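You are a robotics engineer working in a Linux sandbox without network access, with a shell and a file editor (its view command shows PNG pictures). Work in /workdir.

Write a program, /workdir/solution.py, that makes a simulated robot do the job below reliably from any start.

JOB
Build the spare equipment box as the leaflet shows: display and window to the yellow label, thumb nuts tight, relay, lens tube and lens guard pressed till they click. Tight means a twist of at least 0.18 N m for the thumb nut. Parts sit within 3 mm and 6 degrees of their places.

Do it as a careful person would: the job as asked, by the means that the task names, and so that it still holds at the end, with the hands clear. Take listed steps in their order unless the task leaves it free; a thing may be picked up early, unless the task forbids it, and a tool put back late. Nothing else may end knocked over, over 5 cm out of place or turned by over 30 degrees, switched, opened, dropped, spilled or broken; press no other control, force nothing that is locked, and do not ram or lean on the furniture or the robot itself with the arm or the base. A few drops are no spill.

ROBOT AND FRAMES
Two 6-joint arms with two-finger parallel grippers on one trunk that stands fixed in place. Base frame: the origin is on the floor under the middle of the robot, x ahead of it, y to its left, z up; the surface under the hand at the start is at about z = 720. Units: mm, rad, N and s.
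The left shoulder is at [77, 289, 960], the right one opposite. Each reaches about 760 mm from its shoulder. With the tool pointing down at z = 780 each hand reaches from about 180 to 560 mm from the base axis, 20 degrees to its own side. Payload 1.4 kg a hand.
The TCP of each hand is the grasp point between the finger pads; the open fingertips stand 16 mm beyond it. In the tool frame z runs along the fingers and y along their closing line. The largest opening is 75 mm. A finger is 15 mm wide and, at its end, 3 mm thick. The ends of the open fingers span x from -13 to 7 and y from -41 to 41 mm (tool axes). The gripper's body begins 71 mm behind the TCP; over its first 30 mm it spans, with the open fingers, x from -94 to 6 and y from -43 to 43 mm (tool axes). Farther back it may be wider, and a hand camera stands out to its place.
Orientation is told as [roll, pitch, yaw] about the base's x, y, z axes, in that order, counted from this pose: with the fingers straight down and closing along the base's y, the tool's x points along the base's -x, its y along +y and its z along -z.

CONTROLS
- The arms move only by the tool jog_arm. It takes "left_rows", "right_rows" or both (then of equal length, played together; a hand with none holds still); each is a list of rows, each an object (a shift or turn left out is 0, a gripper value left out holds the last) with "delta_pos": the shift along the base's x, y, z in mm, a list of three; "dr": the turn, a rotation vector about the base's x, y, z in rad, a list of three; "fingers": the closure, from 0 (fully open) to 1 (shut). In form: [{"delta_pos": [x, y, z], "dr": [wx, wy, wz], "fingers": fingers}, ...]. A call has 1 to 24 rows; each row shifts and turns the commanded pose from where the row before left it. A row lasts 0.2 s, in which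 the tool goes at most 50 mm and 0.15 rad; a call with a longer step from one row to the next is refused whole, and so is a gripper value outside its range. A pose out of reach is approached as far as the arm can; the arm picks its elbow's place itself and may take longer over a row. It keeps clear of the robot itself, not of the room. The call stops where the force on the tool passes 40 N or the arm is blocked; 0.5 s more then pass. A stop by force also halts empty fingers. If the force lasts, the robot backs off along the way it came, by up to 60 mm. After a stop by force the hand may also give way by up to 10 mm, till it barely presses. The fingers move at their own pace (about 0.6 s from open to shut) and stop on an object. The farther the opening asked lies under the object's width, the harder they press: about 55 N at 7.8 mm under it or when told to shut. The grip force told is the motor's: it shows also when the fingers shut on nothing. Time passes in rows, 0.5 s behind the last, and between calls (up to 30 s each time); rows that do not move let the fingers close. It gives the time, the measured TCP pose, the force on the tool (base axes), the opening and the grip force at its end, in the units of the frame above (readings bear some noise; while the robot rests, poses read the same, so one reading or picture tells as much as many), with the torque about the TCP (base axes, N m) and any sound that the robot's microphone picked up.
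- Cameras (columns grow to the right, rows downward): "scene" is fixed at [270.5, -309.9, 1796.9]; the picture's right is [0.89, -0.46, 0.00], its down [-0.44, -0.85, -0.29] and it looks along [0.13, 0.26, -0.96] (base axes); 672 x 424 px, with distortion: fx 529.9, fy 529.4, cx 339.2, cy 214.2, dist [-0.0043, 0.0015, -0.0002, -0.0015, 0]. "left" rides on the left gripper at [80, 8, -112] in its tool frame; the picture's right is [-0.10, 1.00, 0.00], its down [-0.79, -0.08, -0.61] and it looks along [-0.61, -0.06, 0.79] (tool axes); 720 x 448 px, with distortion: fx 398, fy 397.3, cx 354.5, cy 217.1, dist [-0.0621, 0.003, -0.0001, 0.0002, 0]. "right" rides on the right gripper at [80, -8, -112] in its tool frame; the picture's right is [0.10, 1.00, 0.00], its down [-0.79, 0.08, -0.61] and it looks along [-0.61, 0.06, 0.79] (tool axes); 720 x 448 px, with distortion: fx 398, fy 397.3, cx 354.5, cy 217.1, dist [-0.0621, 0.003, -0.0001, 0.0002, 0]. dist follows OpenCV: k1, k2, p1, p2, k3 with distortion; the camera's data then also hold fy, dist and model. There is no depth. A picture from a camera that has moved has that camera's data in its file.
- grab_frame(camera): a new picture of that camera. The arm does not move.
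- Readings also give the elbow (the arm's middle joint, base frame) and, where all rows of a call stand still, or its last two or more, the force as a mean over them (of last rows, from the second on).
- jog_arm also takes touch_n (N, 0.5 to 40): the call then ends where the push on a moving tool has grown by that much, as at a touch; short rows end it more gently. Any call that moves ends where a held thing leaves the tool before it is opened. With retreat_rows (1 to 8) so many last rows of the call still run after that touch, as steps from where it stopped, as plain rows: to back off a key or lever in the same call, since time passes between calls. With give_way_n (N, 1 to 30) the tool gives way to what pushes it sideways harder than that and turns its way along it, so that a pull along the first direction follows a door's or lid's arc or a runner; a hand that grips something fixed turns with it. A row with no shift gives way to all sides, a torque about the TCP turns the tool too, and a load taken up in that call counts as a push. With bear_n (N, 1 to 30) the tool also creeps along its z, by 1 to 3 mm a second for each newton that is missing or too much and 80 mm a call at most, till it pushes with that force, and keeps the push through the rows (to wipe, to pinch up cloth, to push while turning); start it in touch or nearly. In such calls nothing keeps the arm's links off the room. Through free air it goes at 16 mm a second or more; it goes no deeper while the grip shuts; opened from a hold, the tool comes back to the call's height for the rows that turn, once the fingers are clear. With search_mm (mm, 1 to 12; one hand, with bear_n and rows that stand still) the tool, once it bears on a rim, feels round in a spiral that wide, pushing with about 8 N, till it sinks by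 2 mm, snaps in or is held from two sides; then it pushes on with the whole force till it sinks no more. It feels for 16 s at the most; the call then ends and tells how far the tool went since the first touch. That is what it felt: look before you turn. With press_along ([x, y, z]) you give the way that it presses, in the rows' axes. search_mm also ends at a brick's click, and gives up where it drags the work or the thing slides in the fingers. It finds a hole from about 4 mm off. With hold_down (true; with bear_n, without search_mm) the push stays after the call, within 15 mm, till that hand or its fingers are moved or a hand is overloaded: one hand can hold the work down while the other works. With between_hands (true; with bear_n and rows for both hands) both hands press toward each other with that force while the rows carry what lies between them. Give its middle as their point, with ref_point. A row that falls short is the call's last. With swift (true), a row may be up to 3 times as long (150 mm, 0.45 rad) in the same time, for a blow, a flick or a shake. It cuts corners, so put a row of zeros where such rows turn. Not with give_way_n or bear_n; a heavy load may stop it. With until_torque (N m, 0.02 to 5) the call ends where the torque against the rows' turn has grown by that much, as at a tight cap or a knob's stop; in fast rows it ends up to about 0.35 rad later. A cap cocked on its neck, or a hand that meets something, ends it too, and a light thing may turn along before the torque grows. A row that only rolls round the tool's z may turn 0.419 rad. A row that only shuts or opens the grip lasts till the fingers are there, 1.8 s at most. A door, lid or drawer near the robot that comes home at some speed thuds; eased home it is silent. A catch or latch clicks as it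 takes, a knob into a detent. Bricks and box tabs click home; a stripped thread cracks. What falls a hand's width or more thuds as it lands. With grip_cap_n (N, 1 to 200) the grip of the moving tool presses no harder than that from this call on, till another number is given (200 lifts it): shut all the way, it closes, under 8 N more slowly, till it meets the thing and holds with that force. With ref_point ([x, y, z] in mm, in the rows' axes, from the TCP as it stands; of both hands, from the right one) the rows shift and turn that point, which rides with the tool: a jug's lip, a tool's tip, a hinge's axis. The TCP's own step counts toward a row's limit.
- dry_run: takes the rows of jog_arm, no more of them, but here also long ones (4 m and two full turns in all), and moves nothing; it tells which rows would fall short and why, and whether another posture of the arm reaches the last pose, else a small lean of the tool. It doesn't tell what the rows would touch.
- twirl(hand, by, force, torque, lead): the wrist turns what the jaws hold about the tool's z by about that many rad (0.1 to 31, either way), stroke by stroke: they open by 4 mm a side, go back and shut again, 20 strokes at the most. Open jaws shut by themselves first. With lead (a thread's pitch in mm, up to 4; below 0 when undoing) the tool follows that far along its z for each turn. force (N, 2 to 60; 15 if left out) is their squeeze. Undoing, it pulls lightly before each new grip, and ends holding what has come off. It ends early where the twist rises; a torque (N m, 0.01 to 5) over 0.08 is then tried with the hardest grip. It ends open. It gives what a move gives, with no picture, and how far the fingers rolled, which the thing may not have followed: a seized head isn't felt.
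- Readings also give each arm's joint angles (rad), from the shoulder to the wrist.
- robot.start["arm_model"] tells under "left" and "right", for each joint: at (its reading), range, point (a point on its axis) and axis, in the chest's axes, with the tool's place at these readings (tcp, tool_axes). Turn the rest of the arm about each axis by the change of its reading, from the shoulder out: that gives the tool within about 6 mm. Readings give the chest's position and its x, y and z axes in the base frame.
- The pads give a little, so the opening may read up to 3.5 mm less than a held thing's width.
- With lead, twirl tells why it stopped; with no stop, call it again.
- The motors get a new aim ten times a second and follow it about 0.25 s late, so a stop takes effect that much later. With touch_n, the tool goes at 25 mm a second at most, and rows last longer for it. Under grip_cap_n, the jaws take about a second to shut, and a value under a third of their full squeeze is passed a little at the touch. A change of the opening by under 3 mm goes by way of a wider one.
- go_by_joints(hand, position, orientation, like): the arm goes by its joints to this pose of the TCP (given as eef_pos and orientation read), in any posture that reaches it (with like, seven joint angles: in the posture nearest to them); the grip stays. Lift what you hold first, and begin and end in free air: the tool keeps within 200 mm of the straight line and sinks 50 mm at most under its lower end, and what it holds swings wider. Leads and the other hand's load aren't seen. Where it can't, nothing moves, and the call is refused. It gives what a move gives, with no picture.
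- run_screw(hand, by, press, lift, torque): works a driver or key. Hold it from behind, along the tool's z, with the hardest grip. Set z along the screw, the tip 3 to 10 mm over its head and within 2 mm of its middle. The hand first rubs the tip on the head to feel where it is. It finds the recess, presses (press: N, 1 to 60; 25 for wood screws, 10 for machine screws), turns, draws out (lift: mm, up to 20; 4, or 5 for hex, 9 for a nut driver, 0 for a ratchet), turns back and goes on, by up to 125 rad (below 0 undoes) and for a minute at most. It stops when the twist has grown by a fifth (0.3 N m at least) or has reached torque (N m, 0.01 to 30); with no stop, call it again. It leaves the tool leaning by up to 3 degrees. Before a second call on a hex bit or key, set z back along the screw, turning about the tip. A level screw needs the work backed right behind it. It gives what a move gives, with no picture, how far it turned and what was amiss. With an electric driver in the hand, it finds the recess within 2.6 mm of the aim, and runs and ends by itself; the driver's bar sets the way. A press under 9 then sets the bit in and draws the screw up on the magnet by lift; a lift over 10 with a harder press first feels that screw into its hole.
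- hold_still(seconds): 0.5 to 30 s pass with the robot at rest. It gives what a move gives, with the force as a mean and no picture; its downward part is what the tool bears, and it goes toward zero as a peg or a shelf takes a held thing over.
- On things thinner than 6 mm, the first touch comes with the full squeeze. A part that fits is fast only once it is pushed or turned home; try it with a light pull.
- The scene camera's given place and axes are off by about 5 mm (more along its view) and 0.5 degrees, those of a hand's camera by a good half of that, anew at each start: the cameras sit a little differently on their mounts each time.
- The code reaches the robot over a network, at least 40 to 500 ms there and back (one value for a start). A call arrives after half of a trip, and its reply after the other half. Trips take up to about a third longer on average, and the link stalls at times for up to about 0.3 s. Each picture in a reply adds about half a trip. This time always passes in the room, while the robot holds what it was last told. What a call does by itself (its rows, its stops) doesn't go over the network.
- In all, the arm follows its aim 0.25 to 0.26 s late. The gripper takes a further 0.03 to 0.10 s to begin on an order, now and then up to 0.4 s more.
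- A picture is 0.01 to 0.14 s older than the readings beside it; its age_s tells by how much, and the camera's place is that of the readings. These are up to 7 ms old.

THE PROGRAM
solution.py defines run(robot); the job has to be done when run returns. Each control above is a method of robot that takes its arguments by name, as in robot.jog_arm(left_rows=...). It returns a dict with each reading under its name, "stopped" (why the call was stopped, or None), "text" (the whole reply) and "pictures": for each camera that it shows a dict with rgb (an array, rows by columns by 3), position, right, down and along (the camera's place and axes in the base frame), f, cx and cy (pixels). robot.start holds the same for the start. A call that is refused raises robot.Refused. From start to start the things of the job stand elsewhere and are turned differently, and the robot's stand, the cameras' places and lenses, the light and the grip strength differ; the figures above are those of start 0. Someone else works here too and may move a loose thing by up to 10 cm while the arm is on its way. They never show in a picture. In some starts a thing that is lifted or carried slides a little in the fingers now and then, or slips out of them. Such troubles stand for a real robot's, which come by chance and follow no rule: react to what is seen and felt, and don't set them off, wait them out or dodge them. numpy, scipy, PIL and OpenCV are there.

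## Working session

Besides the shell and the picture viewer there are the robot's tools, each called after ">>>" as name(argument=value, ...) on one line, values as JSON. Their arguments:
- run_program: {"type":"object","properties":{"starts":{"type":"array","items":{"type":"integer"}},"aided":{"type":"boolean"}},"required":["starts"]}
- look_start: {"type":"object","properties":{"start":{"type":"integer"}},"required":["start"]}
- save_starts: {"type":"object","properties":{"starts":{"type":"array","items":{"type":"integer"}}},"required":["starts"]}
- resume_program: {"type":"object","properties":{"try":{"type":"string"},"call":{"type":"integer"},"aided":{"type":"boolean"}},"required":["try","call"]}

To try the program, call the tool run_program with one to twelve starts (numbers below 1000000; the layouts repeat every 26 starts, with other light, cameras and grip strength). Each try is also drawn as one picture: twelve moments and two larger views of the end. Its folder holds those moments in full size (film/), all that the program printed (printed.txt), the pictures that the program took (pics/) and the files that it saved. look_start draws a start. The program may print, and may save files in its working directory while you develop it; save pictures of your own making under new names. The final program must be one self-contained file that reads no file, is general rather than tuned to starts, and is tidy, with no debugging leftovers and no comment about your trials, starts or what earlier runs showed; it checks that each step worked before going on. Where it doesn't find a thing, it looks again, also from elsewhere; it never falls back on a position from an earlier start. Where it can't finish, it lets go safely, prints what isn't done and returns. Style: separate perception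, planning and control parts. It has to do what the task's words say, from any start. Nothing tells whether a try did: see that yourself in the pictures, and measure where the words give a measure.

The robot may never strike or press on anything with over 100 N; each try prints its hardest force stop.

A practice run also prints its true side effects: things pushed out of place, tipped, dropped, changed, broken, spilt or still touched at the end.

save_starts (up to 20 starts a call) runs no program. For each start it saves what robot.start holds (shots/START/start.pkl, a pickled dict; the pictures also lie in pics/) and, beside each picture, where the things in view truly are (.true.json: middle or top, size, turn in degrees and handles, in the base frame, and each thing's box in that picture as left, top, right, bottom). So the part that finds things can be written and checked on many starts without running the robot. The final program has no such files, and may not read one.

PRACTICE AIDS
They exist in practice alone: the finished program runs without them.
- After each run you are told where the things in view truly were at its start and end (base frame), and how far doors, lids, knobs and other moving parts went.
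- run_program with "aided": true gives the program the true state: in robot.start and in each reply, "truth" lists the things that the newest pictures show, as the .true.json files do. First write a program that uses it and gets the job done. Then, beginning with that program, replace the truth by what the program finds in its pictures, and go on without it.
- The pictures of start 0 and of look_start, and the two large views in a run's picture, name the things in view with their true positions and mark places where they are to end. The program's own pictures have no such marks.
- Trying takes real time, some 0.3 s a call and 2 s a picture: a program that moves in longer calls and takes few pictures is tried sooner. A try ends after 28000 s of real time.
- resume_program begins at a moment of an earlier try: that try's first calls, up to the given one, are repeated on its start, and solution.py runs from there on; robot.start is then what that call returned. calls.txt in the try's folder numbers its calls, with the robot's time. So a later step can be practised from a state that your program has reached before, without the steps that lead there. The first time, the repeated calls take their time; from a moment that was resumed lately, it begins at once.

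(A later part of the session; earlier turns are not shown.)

View /tmp/a.png

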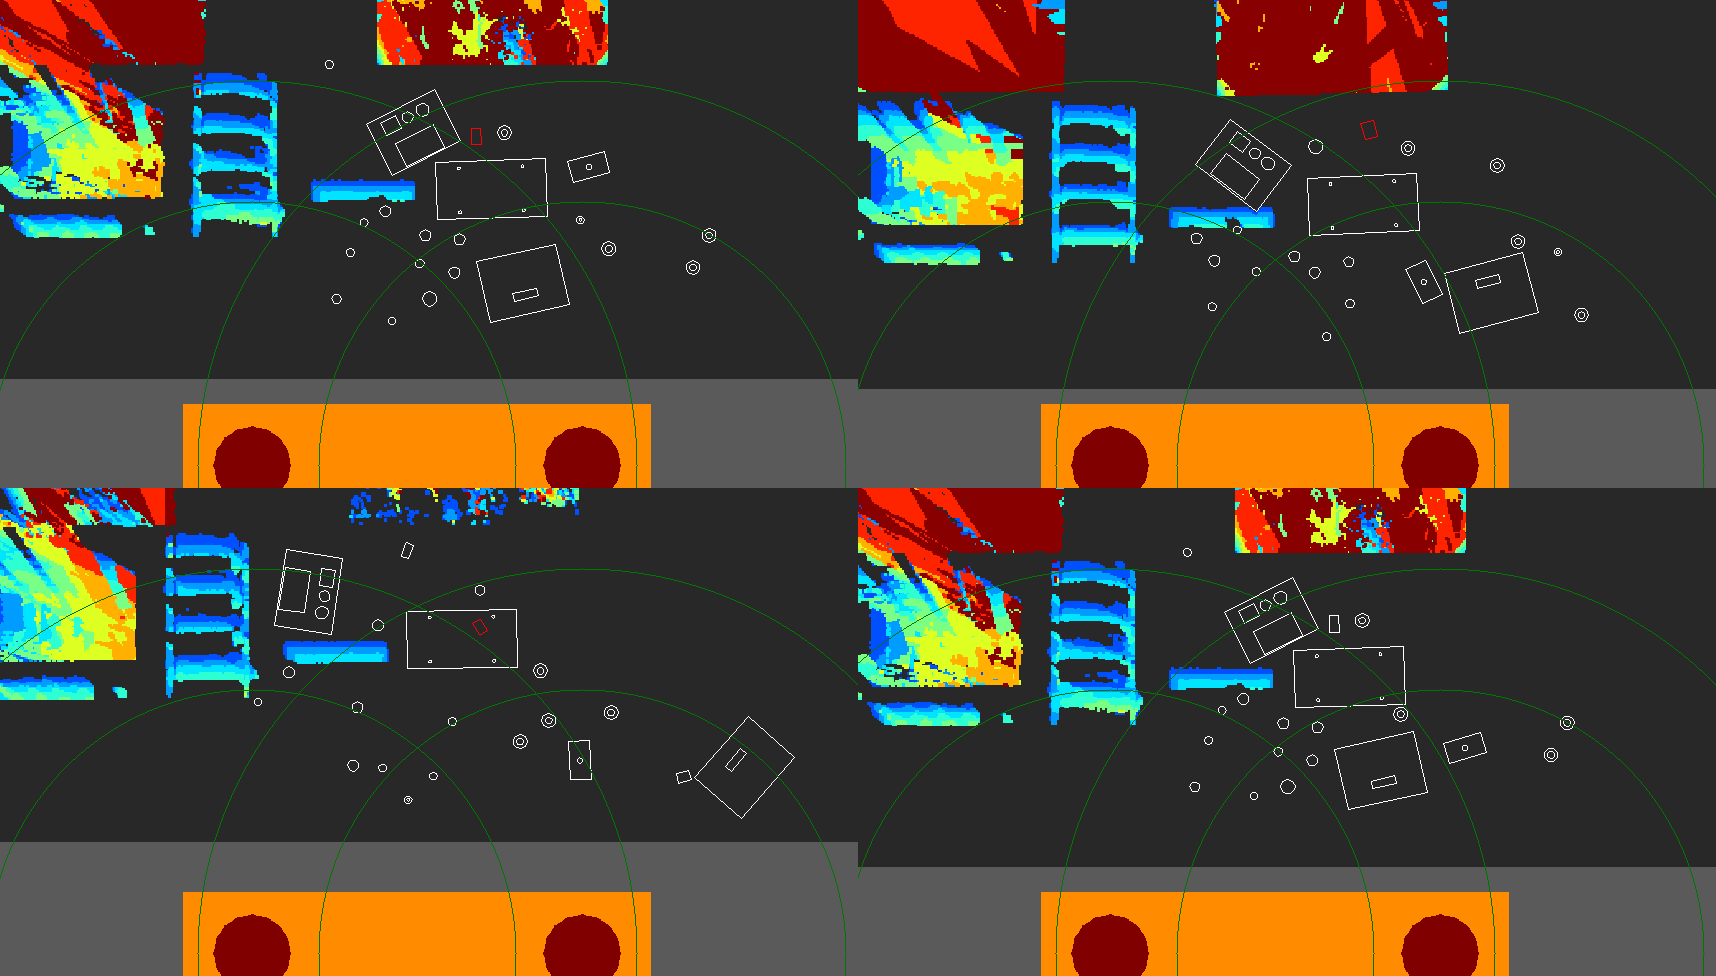

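```bash
cd /workdir; wc -l src/*.py; ls dev runs | head -100
```

```text
   193 src/a_geometry.py
   148 src/b_shapes.py
    94 src/c_parts.py
    66 src/d_view.py
   203 src/e_fit.py
   250 src/f_belief.py
   257 src/g_detect.py
   199 src/h_survey.py
   198 src/k_room.py
   304 src/l_grips.py
   117 src/m_drag.py
    79 src/n_leaflet.py
   169 src/p_hand.py
   162 src/q_watcher.py
   125 src/r_builder.py
   220 src/s_steps.py
  2784 total
dev:
base0.py
c2.py
cache
cheat.py
crops.py
dims.pkl
dims.py
e1.py
e2.py
e3.py
f.py
g.py
harness.py
k0.py
k1.py
k2.py
k3.py
k4.py
k5.py
k6.py
k7.py
k8.py
kin.py
kin2.py
lay.py
lay2.py
lg.sh
lib.py
m.py
make.py
mm.sh
mock.py
mont.py
p1.py
s1.py
s2.py
s3.py
s4.py
slides.py
sub.py
survey0.py
t1.py
t10.py
t11.py
t12.py
t13.py
t14.py
t15.py
t16.py
t17.py
t18.py
t19.py
t2.py
t3.py
t4.py
t5.py
t6.py
t7.py
t8.py
t9.py
util.py
x.py
z.py

runs:
002_start1
004_start0
005_start0
006_start0
007_start0
007_start13
007_start19
007_start7
008_start13
009_start13
009_start39
010_start26
010_start27
010_start28
010_start29
010_start30
010_start31
010_start32
010_start33
010_start34
010_start35
010_start36
010_start37
011_start38
011_start40
011_start41
011_start42
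011_start43
011_start44
011_start45
011_start46
011_start47
011_start48
011_start49
```

```bash
cd /workdir; cat src/a_geometry.py src/b_shapes.py src/c_parts.py
```

```text
"""Builds the spare equipment box of the leaflet with two arms and their hand cameras.

The file has four parts: geometry (frames, arm and part models), perception (pictures to poses),
planning (grasps, free places, paths) and control (arm moves and the steps of the job).
Units are mm, rad, N and s.
"""
import functools
import itertools
from dataclasses import dataclass, replace

import cv2
import numpy as np
from scipy.optimize import linear_sum_assignment
from scipy.spatial.transform import Rotation

cv2.setNumThreads(1)

# ======================================================================================
# Geometry: frames
# ======================================================================================

TABLE_Z = 720.0
UP = np.array([0.0, 0.0, 1.0])
TOOL_DOWN = np.diag([-1.0, 1.0, -1.0])


def rot_x(a):
    c, s = np.cos(a), np.sin(a)
    return np.array([[1, 0, 0], [0, c, -s], [0, s, c]])


def rot_y(a):
    c, s = np.cos(a), np.sin(a)
    return np.array([[c, 0, s], [0, 1, 0], [-s, 0, c]])


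def rot_z(a):
    c, s = np.cos(a), np.sin(a)
    return np.array([[c, -s, 0], [s, c, 0], [0, 0, 1]])


def rot_of(vector):
    return cv2.Rodrigues(np.asarray(vector, float))[0]


def vector_of(rotation):
    return Rotation.from_matrix(rotation).as_rotvec()


def wrap(angle, period=2 * np.pi):
    return (angle + period / 2) % period - period / 2


def norm(v):
    return float(np.linalg.norm(v))


def unit(v):
    return v / (np.linalg.norm(v, axis=-1, keepdims=True) + 1e-12)


def tipping(a, b):
    """The least turn that takes the direction a to the direction b."""
    axis = np.cross(a, b)
    return rot_of(unit(axis) * np.arctan2(norm(axis), a @ b))


class Pose:
    """A rigid transform. Calling it maps points; @ chains it with another."""

    def __init__(self, p=(0, 0, 0), R=None):
        self.p = np.array(p, float)
        self.R = np.eye(3) if R is None else np.array(R, float)

    def __call__(self, points):
        return np.asarray(points, float) @ self.R.T + self.p

    def __matmul__(self, other):
        return Pose(self(other.p), self.R @ other.R)

    def inv(self):
        return Pose(-self.p @ self.R, self.R.T)

    def shifted(self, by):
        return Pose(self.p + by, self.R)

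    def raised(self, by):
        return Pose(self.p + by * UP, self.R)

    def moved(self, twist, centre):
        """Shifted by twist[:3] and turned by twist[3:] about centre, both in the outer frame."""
        turn = rot_of(twist[3:])
        return Pose(centre + turn @ (self.p - centre) + np.array(twist[:3]), turn @ self.R)

    @property
    def yaw(self):
        return float(np.arctan2(self.R[1, 0] - self.R[0, 1], self.R[0, 0] + self.R[1, 1]))

    @property
    def lean(self):
        return float(np.arccos(np.clip(self.R[2, 2], -1, 1)))


def upright(x, y, z=TABLE_Z, yaw=0.0):
    return Pose((x, y, z), rot_z(yaw))


def tool_axes(heading, tilt=0.0):
    """Tool axes with the fingers leaning by tilt towards heading and closing level."""
    return rot_z(heading) @ rot_y(-tilt) @ TOOL_DOWN


# ======================================================================================
# Geometry: the arms
# ======================================================================================

SIDES = ("left", "right")
SIGN = {"left": -1.0, "right": 1.0}
ARM_BASE = {"left": np.array([60.0, 300.0, 960.0]), "right": np.array([60.0, -300.0, 960.0])}
SHOULDER, UPPER_ARM, WRIST = 20.0, 264.0, 74.0
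FOREARM = np.array([-60.0, 0.0, 245.0])
STRAIGHT_ELBOW = np.arctan2(-FOREARM[0], FOREARM[2])
EASY_ELBOW = STRAIGHT_ELBOW + 0.38
WRIST_TO_TCP = np.array([44.0, 0.0, 166.3])


def arm_points(side, q):
    """The first axis, shoulder, elbow, pitch joint and wrist for six joint angles."""
    links = np.array([(0, 0, 0), (SHOULDER, 0, 0), UPPER_ARM * rot_y(q[1])[:, 2], rot_y(q[1] + q[2]) @ FOREARM,
                      WRIST * rot_y(q[1] + q[2] + q[3])[:, 2]])
    return ARM_BASE[side] + np.cumsum(links, 0) @ rot_z(q[0]).T


def forward(side, q):
    """The tool's pose for six joint angles (turn, shoulder, elbow, pitch, swing, roll)."""
    R = rot_z(q[0]) @ rot_y(q[1] + q[2] + q[3]) @ rot_x(q[4]) @ rot_z(q[5])
    return Pose(arm_points(side, q)[-1] + R @ WRIST_TO_TCP, R)


def within_limits(q):
    return q[1] < 2.0 and STRAIGHT_ELBOW + 0.14 < q[2] < 2.55 and bool((np.abs(q[3:]) < (1.44, 1.4, 2.0)).all())


def inverse(side, tool):
    """The joint angles for a tool pose, or None if there are none. Their limits are not checked."""
    wrist = tool.p - tool.R @ WRIST_TO_TCP - ARM_BASE[side]
    turn = np.arctan2(wrist[1], wrist[0])
    M = rot_z(-turn) @ tool.R
    swing = -np.arcsin(np.clip(M[1, 2], -1, 1))
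    pitch = np.arctan2(M[0, 2], M[2, 2]) % (2 * np.pi)
    roll = np.arctan2(M[1, 0], M[1, 1])
    out = np.hypot(wrist[0], wrist[1]) - SHOULDER - WRIST * np.sin(pitch)
    up = wrist[2] - WRIST * np.cos(pitch)
    span, forearm = np.hypot(out, up), norm(FOREARM)
    if not 50 < span < UPPER_ARM + forearm:
        return None
    bend = np.arccos((span ** 2 - UPPER_ARM ** 2 - forearm ** 2) / (2 * UPPER_ARM * forearm))
    shoulder = np.arctan2(out, up) - np.arctan2(forearm * np.sin(bend), UPPER_ARM + forearm * np.cos(bend))
    elbow = bend + STRAIGHT_ELBOW
    return np.array([turn, shoulder, elbow, pitch - shoulder - elbow, swing, roll])


def joint_twists(side, q, centre):
    """The tool's twist about centre for each joint's turn: an array 6 x 6, one column a joint."""
    turn, pitch = rot_z(q[0]), rot_z(q[0]) @ rot_y(q[1] + q[2] + q[3])
    points = arm_points(side, q)
    axes = np.array([UP, turn[:, 1], turn[:, 1], turn[:, 1], pitch[:, 0], pitch @ rot_x(q[4])[:, 2]])
    return np.vstack([np.cross(axes, centre - points[[0, 1, 2, 3, 4, 4]]).T, axes.T])


def polar_of(side, point):
    """The direction and the level distance of a point from the arm's first axis."""
    x, y = point[:2] - ARM_BASE[side][:2]
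    return float(np.arctan2(y, x)), float(np.hypot(x, y))


def polar_tool(side, bearing, radius, z, tilt=0.0, roll=0.0):
    """A tool pose told from the arm's first axis. Bearing and roll count towards the other arm."""
    bearing, roll = SIGN[side] * bearing, SIGN[side] * roll
    place = ARM_BASE[side][:2] + radius * np.array([np.cos(bearing), np.sin(bearing)])
    return Pose((*place, z), tool_axes(bearing + roll, tilt))


def joints_of(side, reply):
    j, s = reply[side + "_joint angles"], SIGN[side]
    return np.array([s * j[0], j[1], j[3], j[4], s * (j[5] - np.pi / 2), s * j[6]])


def tool_of(side, reply):
    R = Rotation.from_euler("xyz", reply[side + "_orientation"]).as_matrix() @ TOOL_DOWN
    return Pose(reply[side + "_eef_pos"], R)


# ======================================================================================
# Geometry: shapes and their edges
# ======================================================================================

@dataclass
class Cylinder:
    r: float
    z0: float
    z1: float
    x: float = 0.0
    y: float = 0.0
    rims: str = "top bottom sides"

    def edges(self, eye, step):
        centre = np.array([self.x, self.y, 0.0])
        away = eye[:2] - centre[:2]
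        facing = np.arctan2(away[1], away[0])
        half = np.arccos(min(self.r / max(norm(away), 1e-6), 1.0))
        for name, z, seen in (("top", self.z1, eye[2] > self.z1), ("bottom", self.z0, eye[2] < self.z0)):
            if name in self.rims:
                yield arc(centre + z * UP, self.r, facing, np.pi if seen else half, step)
        if "sides" in self.rims:
            for a in (facing - half, facing + half):
                foot = centre + self.r * np.array([np.cos(a), np.sin(a), 0])
                yield line(foot + self.z0 * UP, foot + self.z1 * UP, step)

    def span(self, start, way):
        """Where the rays start + t * way enter and leave."""
        d = start[:2] - (self.x, self.y)
        a = (way[:, :2] ** 2).sum(1) + 1e-12
        mid = -(way[:, :2] @ d) / a
        square = mid ** 2 - (d @ d - self.r ** 2) / a
        half = np.sqrt(np.maximum(square, 0))
        z = (np.array([self.z0, self.z1]) - start[2]) / (way[:, 2:] + 1e-12)
        return np.maximum(mid - half, z.min(1)), np.minimum(mid + half, z.max(1))

    def distance(self, points):
        out = np.hypot(points[..., 0] - self.x, points[..., 1] - self.y) - self.r
        return signed_length(out, np.maximum(self.z0 - points[..., 2], points[..., 2] - self.z1))

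    def corners(self):
        a = np.arange(16) * np.pi / 8
        return np.array([(self.x + self.r * np.cos(b), self.y + self.r * np.sin(b), z) for b in a for z in (self.z0, self.z1)])


@dataclass
class Box:
    low: tuple
    high: tuple
    rims: str = "top bottom sides"

    def edges(self, eye, step):
        ends = np.array([self.low, self.high], float)
        seen = np.array([eye < ends[0], eye > ends[1]])
        for axis, (i, j) in itertools.product(range(3), itertools.product((0, 1), repeat=2)):
            u, v = [k for k in range(3) if k != axis]
            name = "sides" if axis == 2 else "top" if j else "bottom"
            if name in self.rims and (seen[i, u] or seen[j, v]):
                a, b = ends.copy()
                a[u] = b[u] = ends[i, u]
                a[v] = b[v] = ends[j, v]
                yield line(a, b, step)

    def span(self, start, way):
        t = (np.array([self.low, self.high])[:, None] - start) / (way + 1e-12)
        return t.min(0).max(1), t.max(0).min(1)

    def distance(self, points):
        out = np.maximum(np.array(self.low) - points, points - np.array(self.high))
        return signed_length(out[..., 0], out[..., 1], out[..., 2])

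    def corners(self):
        return np.array(list(itertools.product(*zip(self.low, self.high))), float)

    def skin(self, step):
        """Points all over the faces."""
        lines = [np.linspace(a, b, int(np.ceil((b - a) / step)) + 1) for a, b in zip(self.low, self.high)]
        points = np.stack(np.meshgrid(*lines), -1).reshape(-1, 3)
        return points[self.distance(points) > -1e-6]


@dataclass
class Ring:
    """A circle drawn on a level face; at the height 0, on the underside."""
    r: float
    z: float
    x: float = 0.0
    y: float = 0.0

    def edges(self, eye, step):
        if eye[2] > self.z if self.z else eye[2] < 0:
            yield arc(np.array([self.x, self.y, self.z]), self.r, 0.0, np.pi, step)


def signed_length(*outside):
    return np.sqrt(sum(np.maximum(o, 0) ** 2 for o in outside)) + np.minimum(np.maximum.reduce(outside), 0)


def line(a, b, step):
    n = int(np.clip(norm(b - a) / step, 1, 24))
    return a + np.outer((np.arange(n) + 0.5) / n, b - a), np.tile(unit(b - a), (n, 1))


def arc(centre, r, middle, half, step):
    n = int(np.clip(2 * half * r / step, 4 * half, 32) + 1)
    a = middle + half * ((np.arange(n) + 0.5) * 2 / n - 1)
    c, s, o = np.cos(a), np.sin(a), np.zeros(n)
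    return centre + r * np.stack([c, s, o], 1), np.stack([-s, c, o], 1)


def centred_box(length, width, z0, z1, x=0.0, y=0.0, rims="top bottom sides"):
    return Box((x - length / 2, y - width / 2, z0), (x + length / 2, y + width / 2, z1), rims)


class Shape:
    """Solids, which hide and block things; marks, which only show as edges; hollows, which let the fingers in."""

    def __init__(self, solids, marks=(), hollows=()):
        self.solids, self.marks, self.hollows = list(solids), list(marks), list(hollows)
        self.hulls = [solid.corners() for solid in self.solids]
        self.corners = np.vstack(self.hulls)
        self.skin = np.vstack([self.corners] + [s.skin(14) for s in self.solids if isinstance(s, Box)])
        self.low, self.high = self.corners.min(0), self.corners.max(0)
        self.radius = float(np.hypot(*self.corners[:, :2].T).max())
        self.middle = (self.low + self.high) / 2
        self.reach = norm(self.high - self.low) / 2
        self.height = float(self.high[2])

    def edges(self, eye, step):
        """Points and directions of the edges that face the eye, and the number of each one's edge."""
        found = [e for part in self.solids + self.marks for e in part.edges(eye, step)]
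        return (np.vstack([e[0] for e in found]), np.vstack([e[1] for e in found]),
                np.repeat(np.arange(len(found)), [len(e[0]) for e in found]))

    def hides(self, eye, points, depth=0.7):
        way = points - eye
        length = np.linalg.norm(way, axis=1)
        hidden = np.zeros(len(points), bool)
        for solid in self.solids:
            enter, leave = solid.span(eye, way)
            hidden |= (np.minimum(leave, 1) - np.maximum(enter, 0)) * length > depth
        return hidden

    def distance(self, points):
        nearest = np.minimum.reduce([solid.distance(points) for solid in self.solids])
        return np.maximum.reduce([nearest] + [-hollow.distance(points) for hollow in self.hollows])


# ======================================================================================
# Geometry: the gripper and the parts
# ======================================================================================

MOUNTS = {side: Pose((80, -8 * SIGN[side], -112), rot_z(-0.1 * SIGN[side]) @ rot_y(-0.658) @ rot_z(np.pi / 2)) for side in SIDES}
FULL_OPENING = 75.0
FINGER_TIP = 16.0
# Sections of a finger along the tool's z: z, its far side in x, its thickness.
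FINGER = np.array([[16, -6, 2.2], [8, -13, 3.2], [0, -20, 4.3], [-12, -32, 6.7], [-30, -50, 14.7],
                   [-50, -85, 24], [-66, -94, 24]], float)
FINGER_FRONT = 7.0
PINCH = np.array([0.5, 0.0, 9.0])


def finger_pieces(opening):
    """The corners of the convex pieces that make up both fingers, in the tool's frame."""
    for side, (a, b) in itertools.product((-1, 1), zip(FINGER, FINGER[1:])):
        yield np.array([(x, side * (opening / 2 + y), z) for z, far, thick in (a, b)
                        for x in (FINGER_FRONT, far) for y in (0, thick)])


STUDS = [(58.0 * i, 40.0 * j) for j in (1, -1) for i in (-1, 1)]
GAUGE_SEAT, RELAY_SEAT, CELL_SEAT, DRIER_SEAT = (0.0, -26.0), (-31.0, 29.3), (3.0, 29.3), (33.0, 29.3)
HOOD_HANDLE_Y, HOOD_SEAT_Z = 21.4, 38.9

SHAPES = {
    "damper": Shape([Cylinder(9.9, 0, 14.7)], [Ring(3.4, 14.7), Ring(3.4, 0)]),
    "sleeve": Shape([Cylinder(6.9, 0, 45.6)], [Ring(3.4, 45.6), Ring(3.4, 0)]),
    "nut": Shape([Cylinder(12.4, 4.5, 13.9), Cylinder(6, 0, 4.5, rims="")], [Ring(3.2, 13.9), Ring(6, 0), Ring(3.2, 0)]),
    "cell": Shape([Cylinder(6.8, 0, 31.1), Cylinder(2.3, 31.1, 32.7, rims="top")]),
    "drier": Shape([Cylinder(8.8, 0, 32.8)]),
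    "relay": Shape([centred_box(23.1, 17.3, 0, 30.1)]),
    "tube": Shape([Cylinder(7.8, 0, 23.8)], [Ring(5.0, 23.8), Ring(5.0, 0)]),
    "guard": Shape([Cylinder(12.9, 0, 13.2)], [Ring(4.8, 13.2), Ring(8.3, 0)]),
    "gauge": Shape([centred_box(69.3, 38.7, 0, 35.4), Cylinder(4.7, 35.4, 41.5)]),
    "plate": Shape([centred_box(139.8, 103.8, 0, 4.4, rims="top bottom"),
                    centred_box(77, 46.7, 4.4, 13.4, *GAUGE_SEAT), centred_box(30.7, 24.6, 4.4, 13.1, *RELAY_SEAT),
                    Cylinder(9.8, 4.4, 14.6, *CELL_SEAT), Cylinder(11.7, 4.4, 14.6, *DRIER_SEAT)],
                   [Ring(3.5, 4.4, x, y) for x, y in STUDS]
                   + [Ring(7.2, 14.6, *CELL_SEAT), Ring(9.2, 14.6, *DRIER_SEAT)],
                   [centred_box(70.4, 40, 4.4, 30, *GAUGE_SEAT)]),
    "bracket": Shape([centred_box(199.6, 104.7, 1.5, 19.3, rims="top")]
                     + [Cylinder(2.6, 19.3, 101.6, x, y) for x, y in STUDS]),
    "hood": Shape([centred_box(147.2, 112.3, 0, 49.6, rims="top"), centred_box(43.6, 14.6, 49.6, 66.9, 0, HOOD_HANDLE_Y)],
                  [Ring(3.9, 49.6, x, y) for x, y in STUDS] + [Ring(9.2, 49.6, *GAUGE_SEAT)]),
}


# The ways in which a part can lie when it is not upright: its top towards x or y, or downwards.
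TOP_X, TOP_Y, TOP_DOWN = rot_y(np.pi / 2), rot_x(-np.pi / 2), rot_x(np.pi)
LIES = {"damper": [TOP_X], "sleeve": [TOP_X], "cell": [TOP_X], "drier": [TOP_X], "tube": [TOP_X],
        "nut": [TOP_X, TOP_DOWN], "guard": [TOP_X, TOP_DOWN], "relay": [TOP_X, TOP_Y, TOP_DOWN],
        "gauge": [TOP_X, TOP_Y, TOP_Y.T, TOP_DOWN], "plate": [], "hood": [], "bracket": []}
LIKE_ENDS = ("damper", "sleeve", "drier", "tube")


def toppled(pose):
    return pose.lean > np.pi / 4


def is_large(kind):
    return SHAPES[kind].radius > 60


def resting_up(kind, pose):
    """The direction in a part's frame that points up once it has sunk onto its nearest face or side."""
    up = pose.R[2]
    if isinstance(SHAPES[kind].solids[0], Cylinder) and abs(up[2]) < np.sqrt(0.5):
        return unit(up * (1, 1, 0))
    return np.sign(up) * (np.arange(3) == np.abs(up).argmax())


def levelled(kind, pose):
    """The pose turned about the part's middle till it no longer leans."""
    turn = tipping(pose.R @ resting_up(kind, pose), UP)
    return pose.moved((0, 0, 0, *vector_of(turn)), pose(SHAPES[kind].middle))


def resting(kind, turn, place):
    """The pose of a part that is turned so and rests with its middle over this place."""
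    shape = SHAPES[kind]
    return Pose(place - np.array([*(turn @ shape.middle)[:2], (shape.corners @ turn[2]).min()]), turn)


def footing(kind, pose):
    """The place under a part's middle, at the height of its lowest point."""
    return np.array([*pose(SHAPES[kind].middle)[:2], pose(SHAPES[kind].corners)[:, 2].min()])


def head_up(kind, pose):
    """A part with two like ends that stands on its head counts as upright."""
    return pose @ Pose(SHAPES[kind].height * UP, TOP_DOWN) if kind in LIKE_ENDS and pose.lean > 0.75 * np.pi else pose
```

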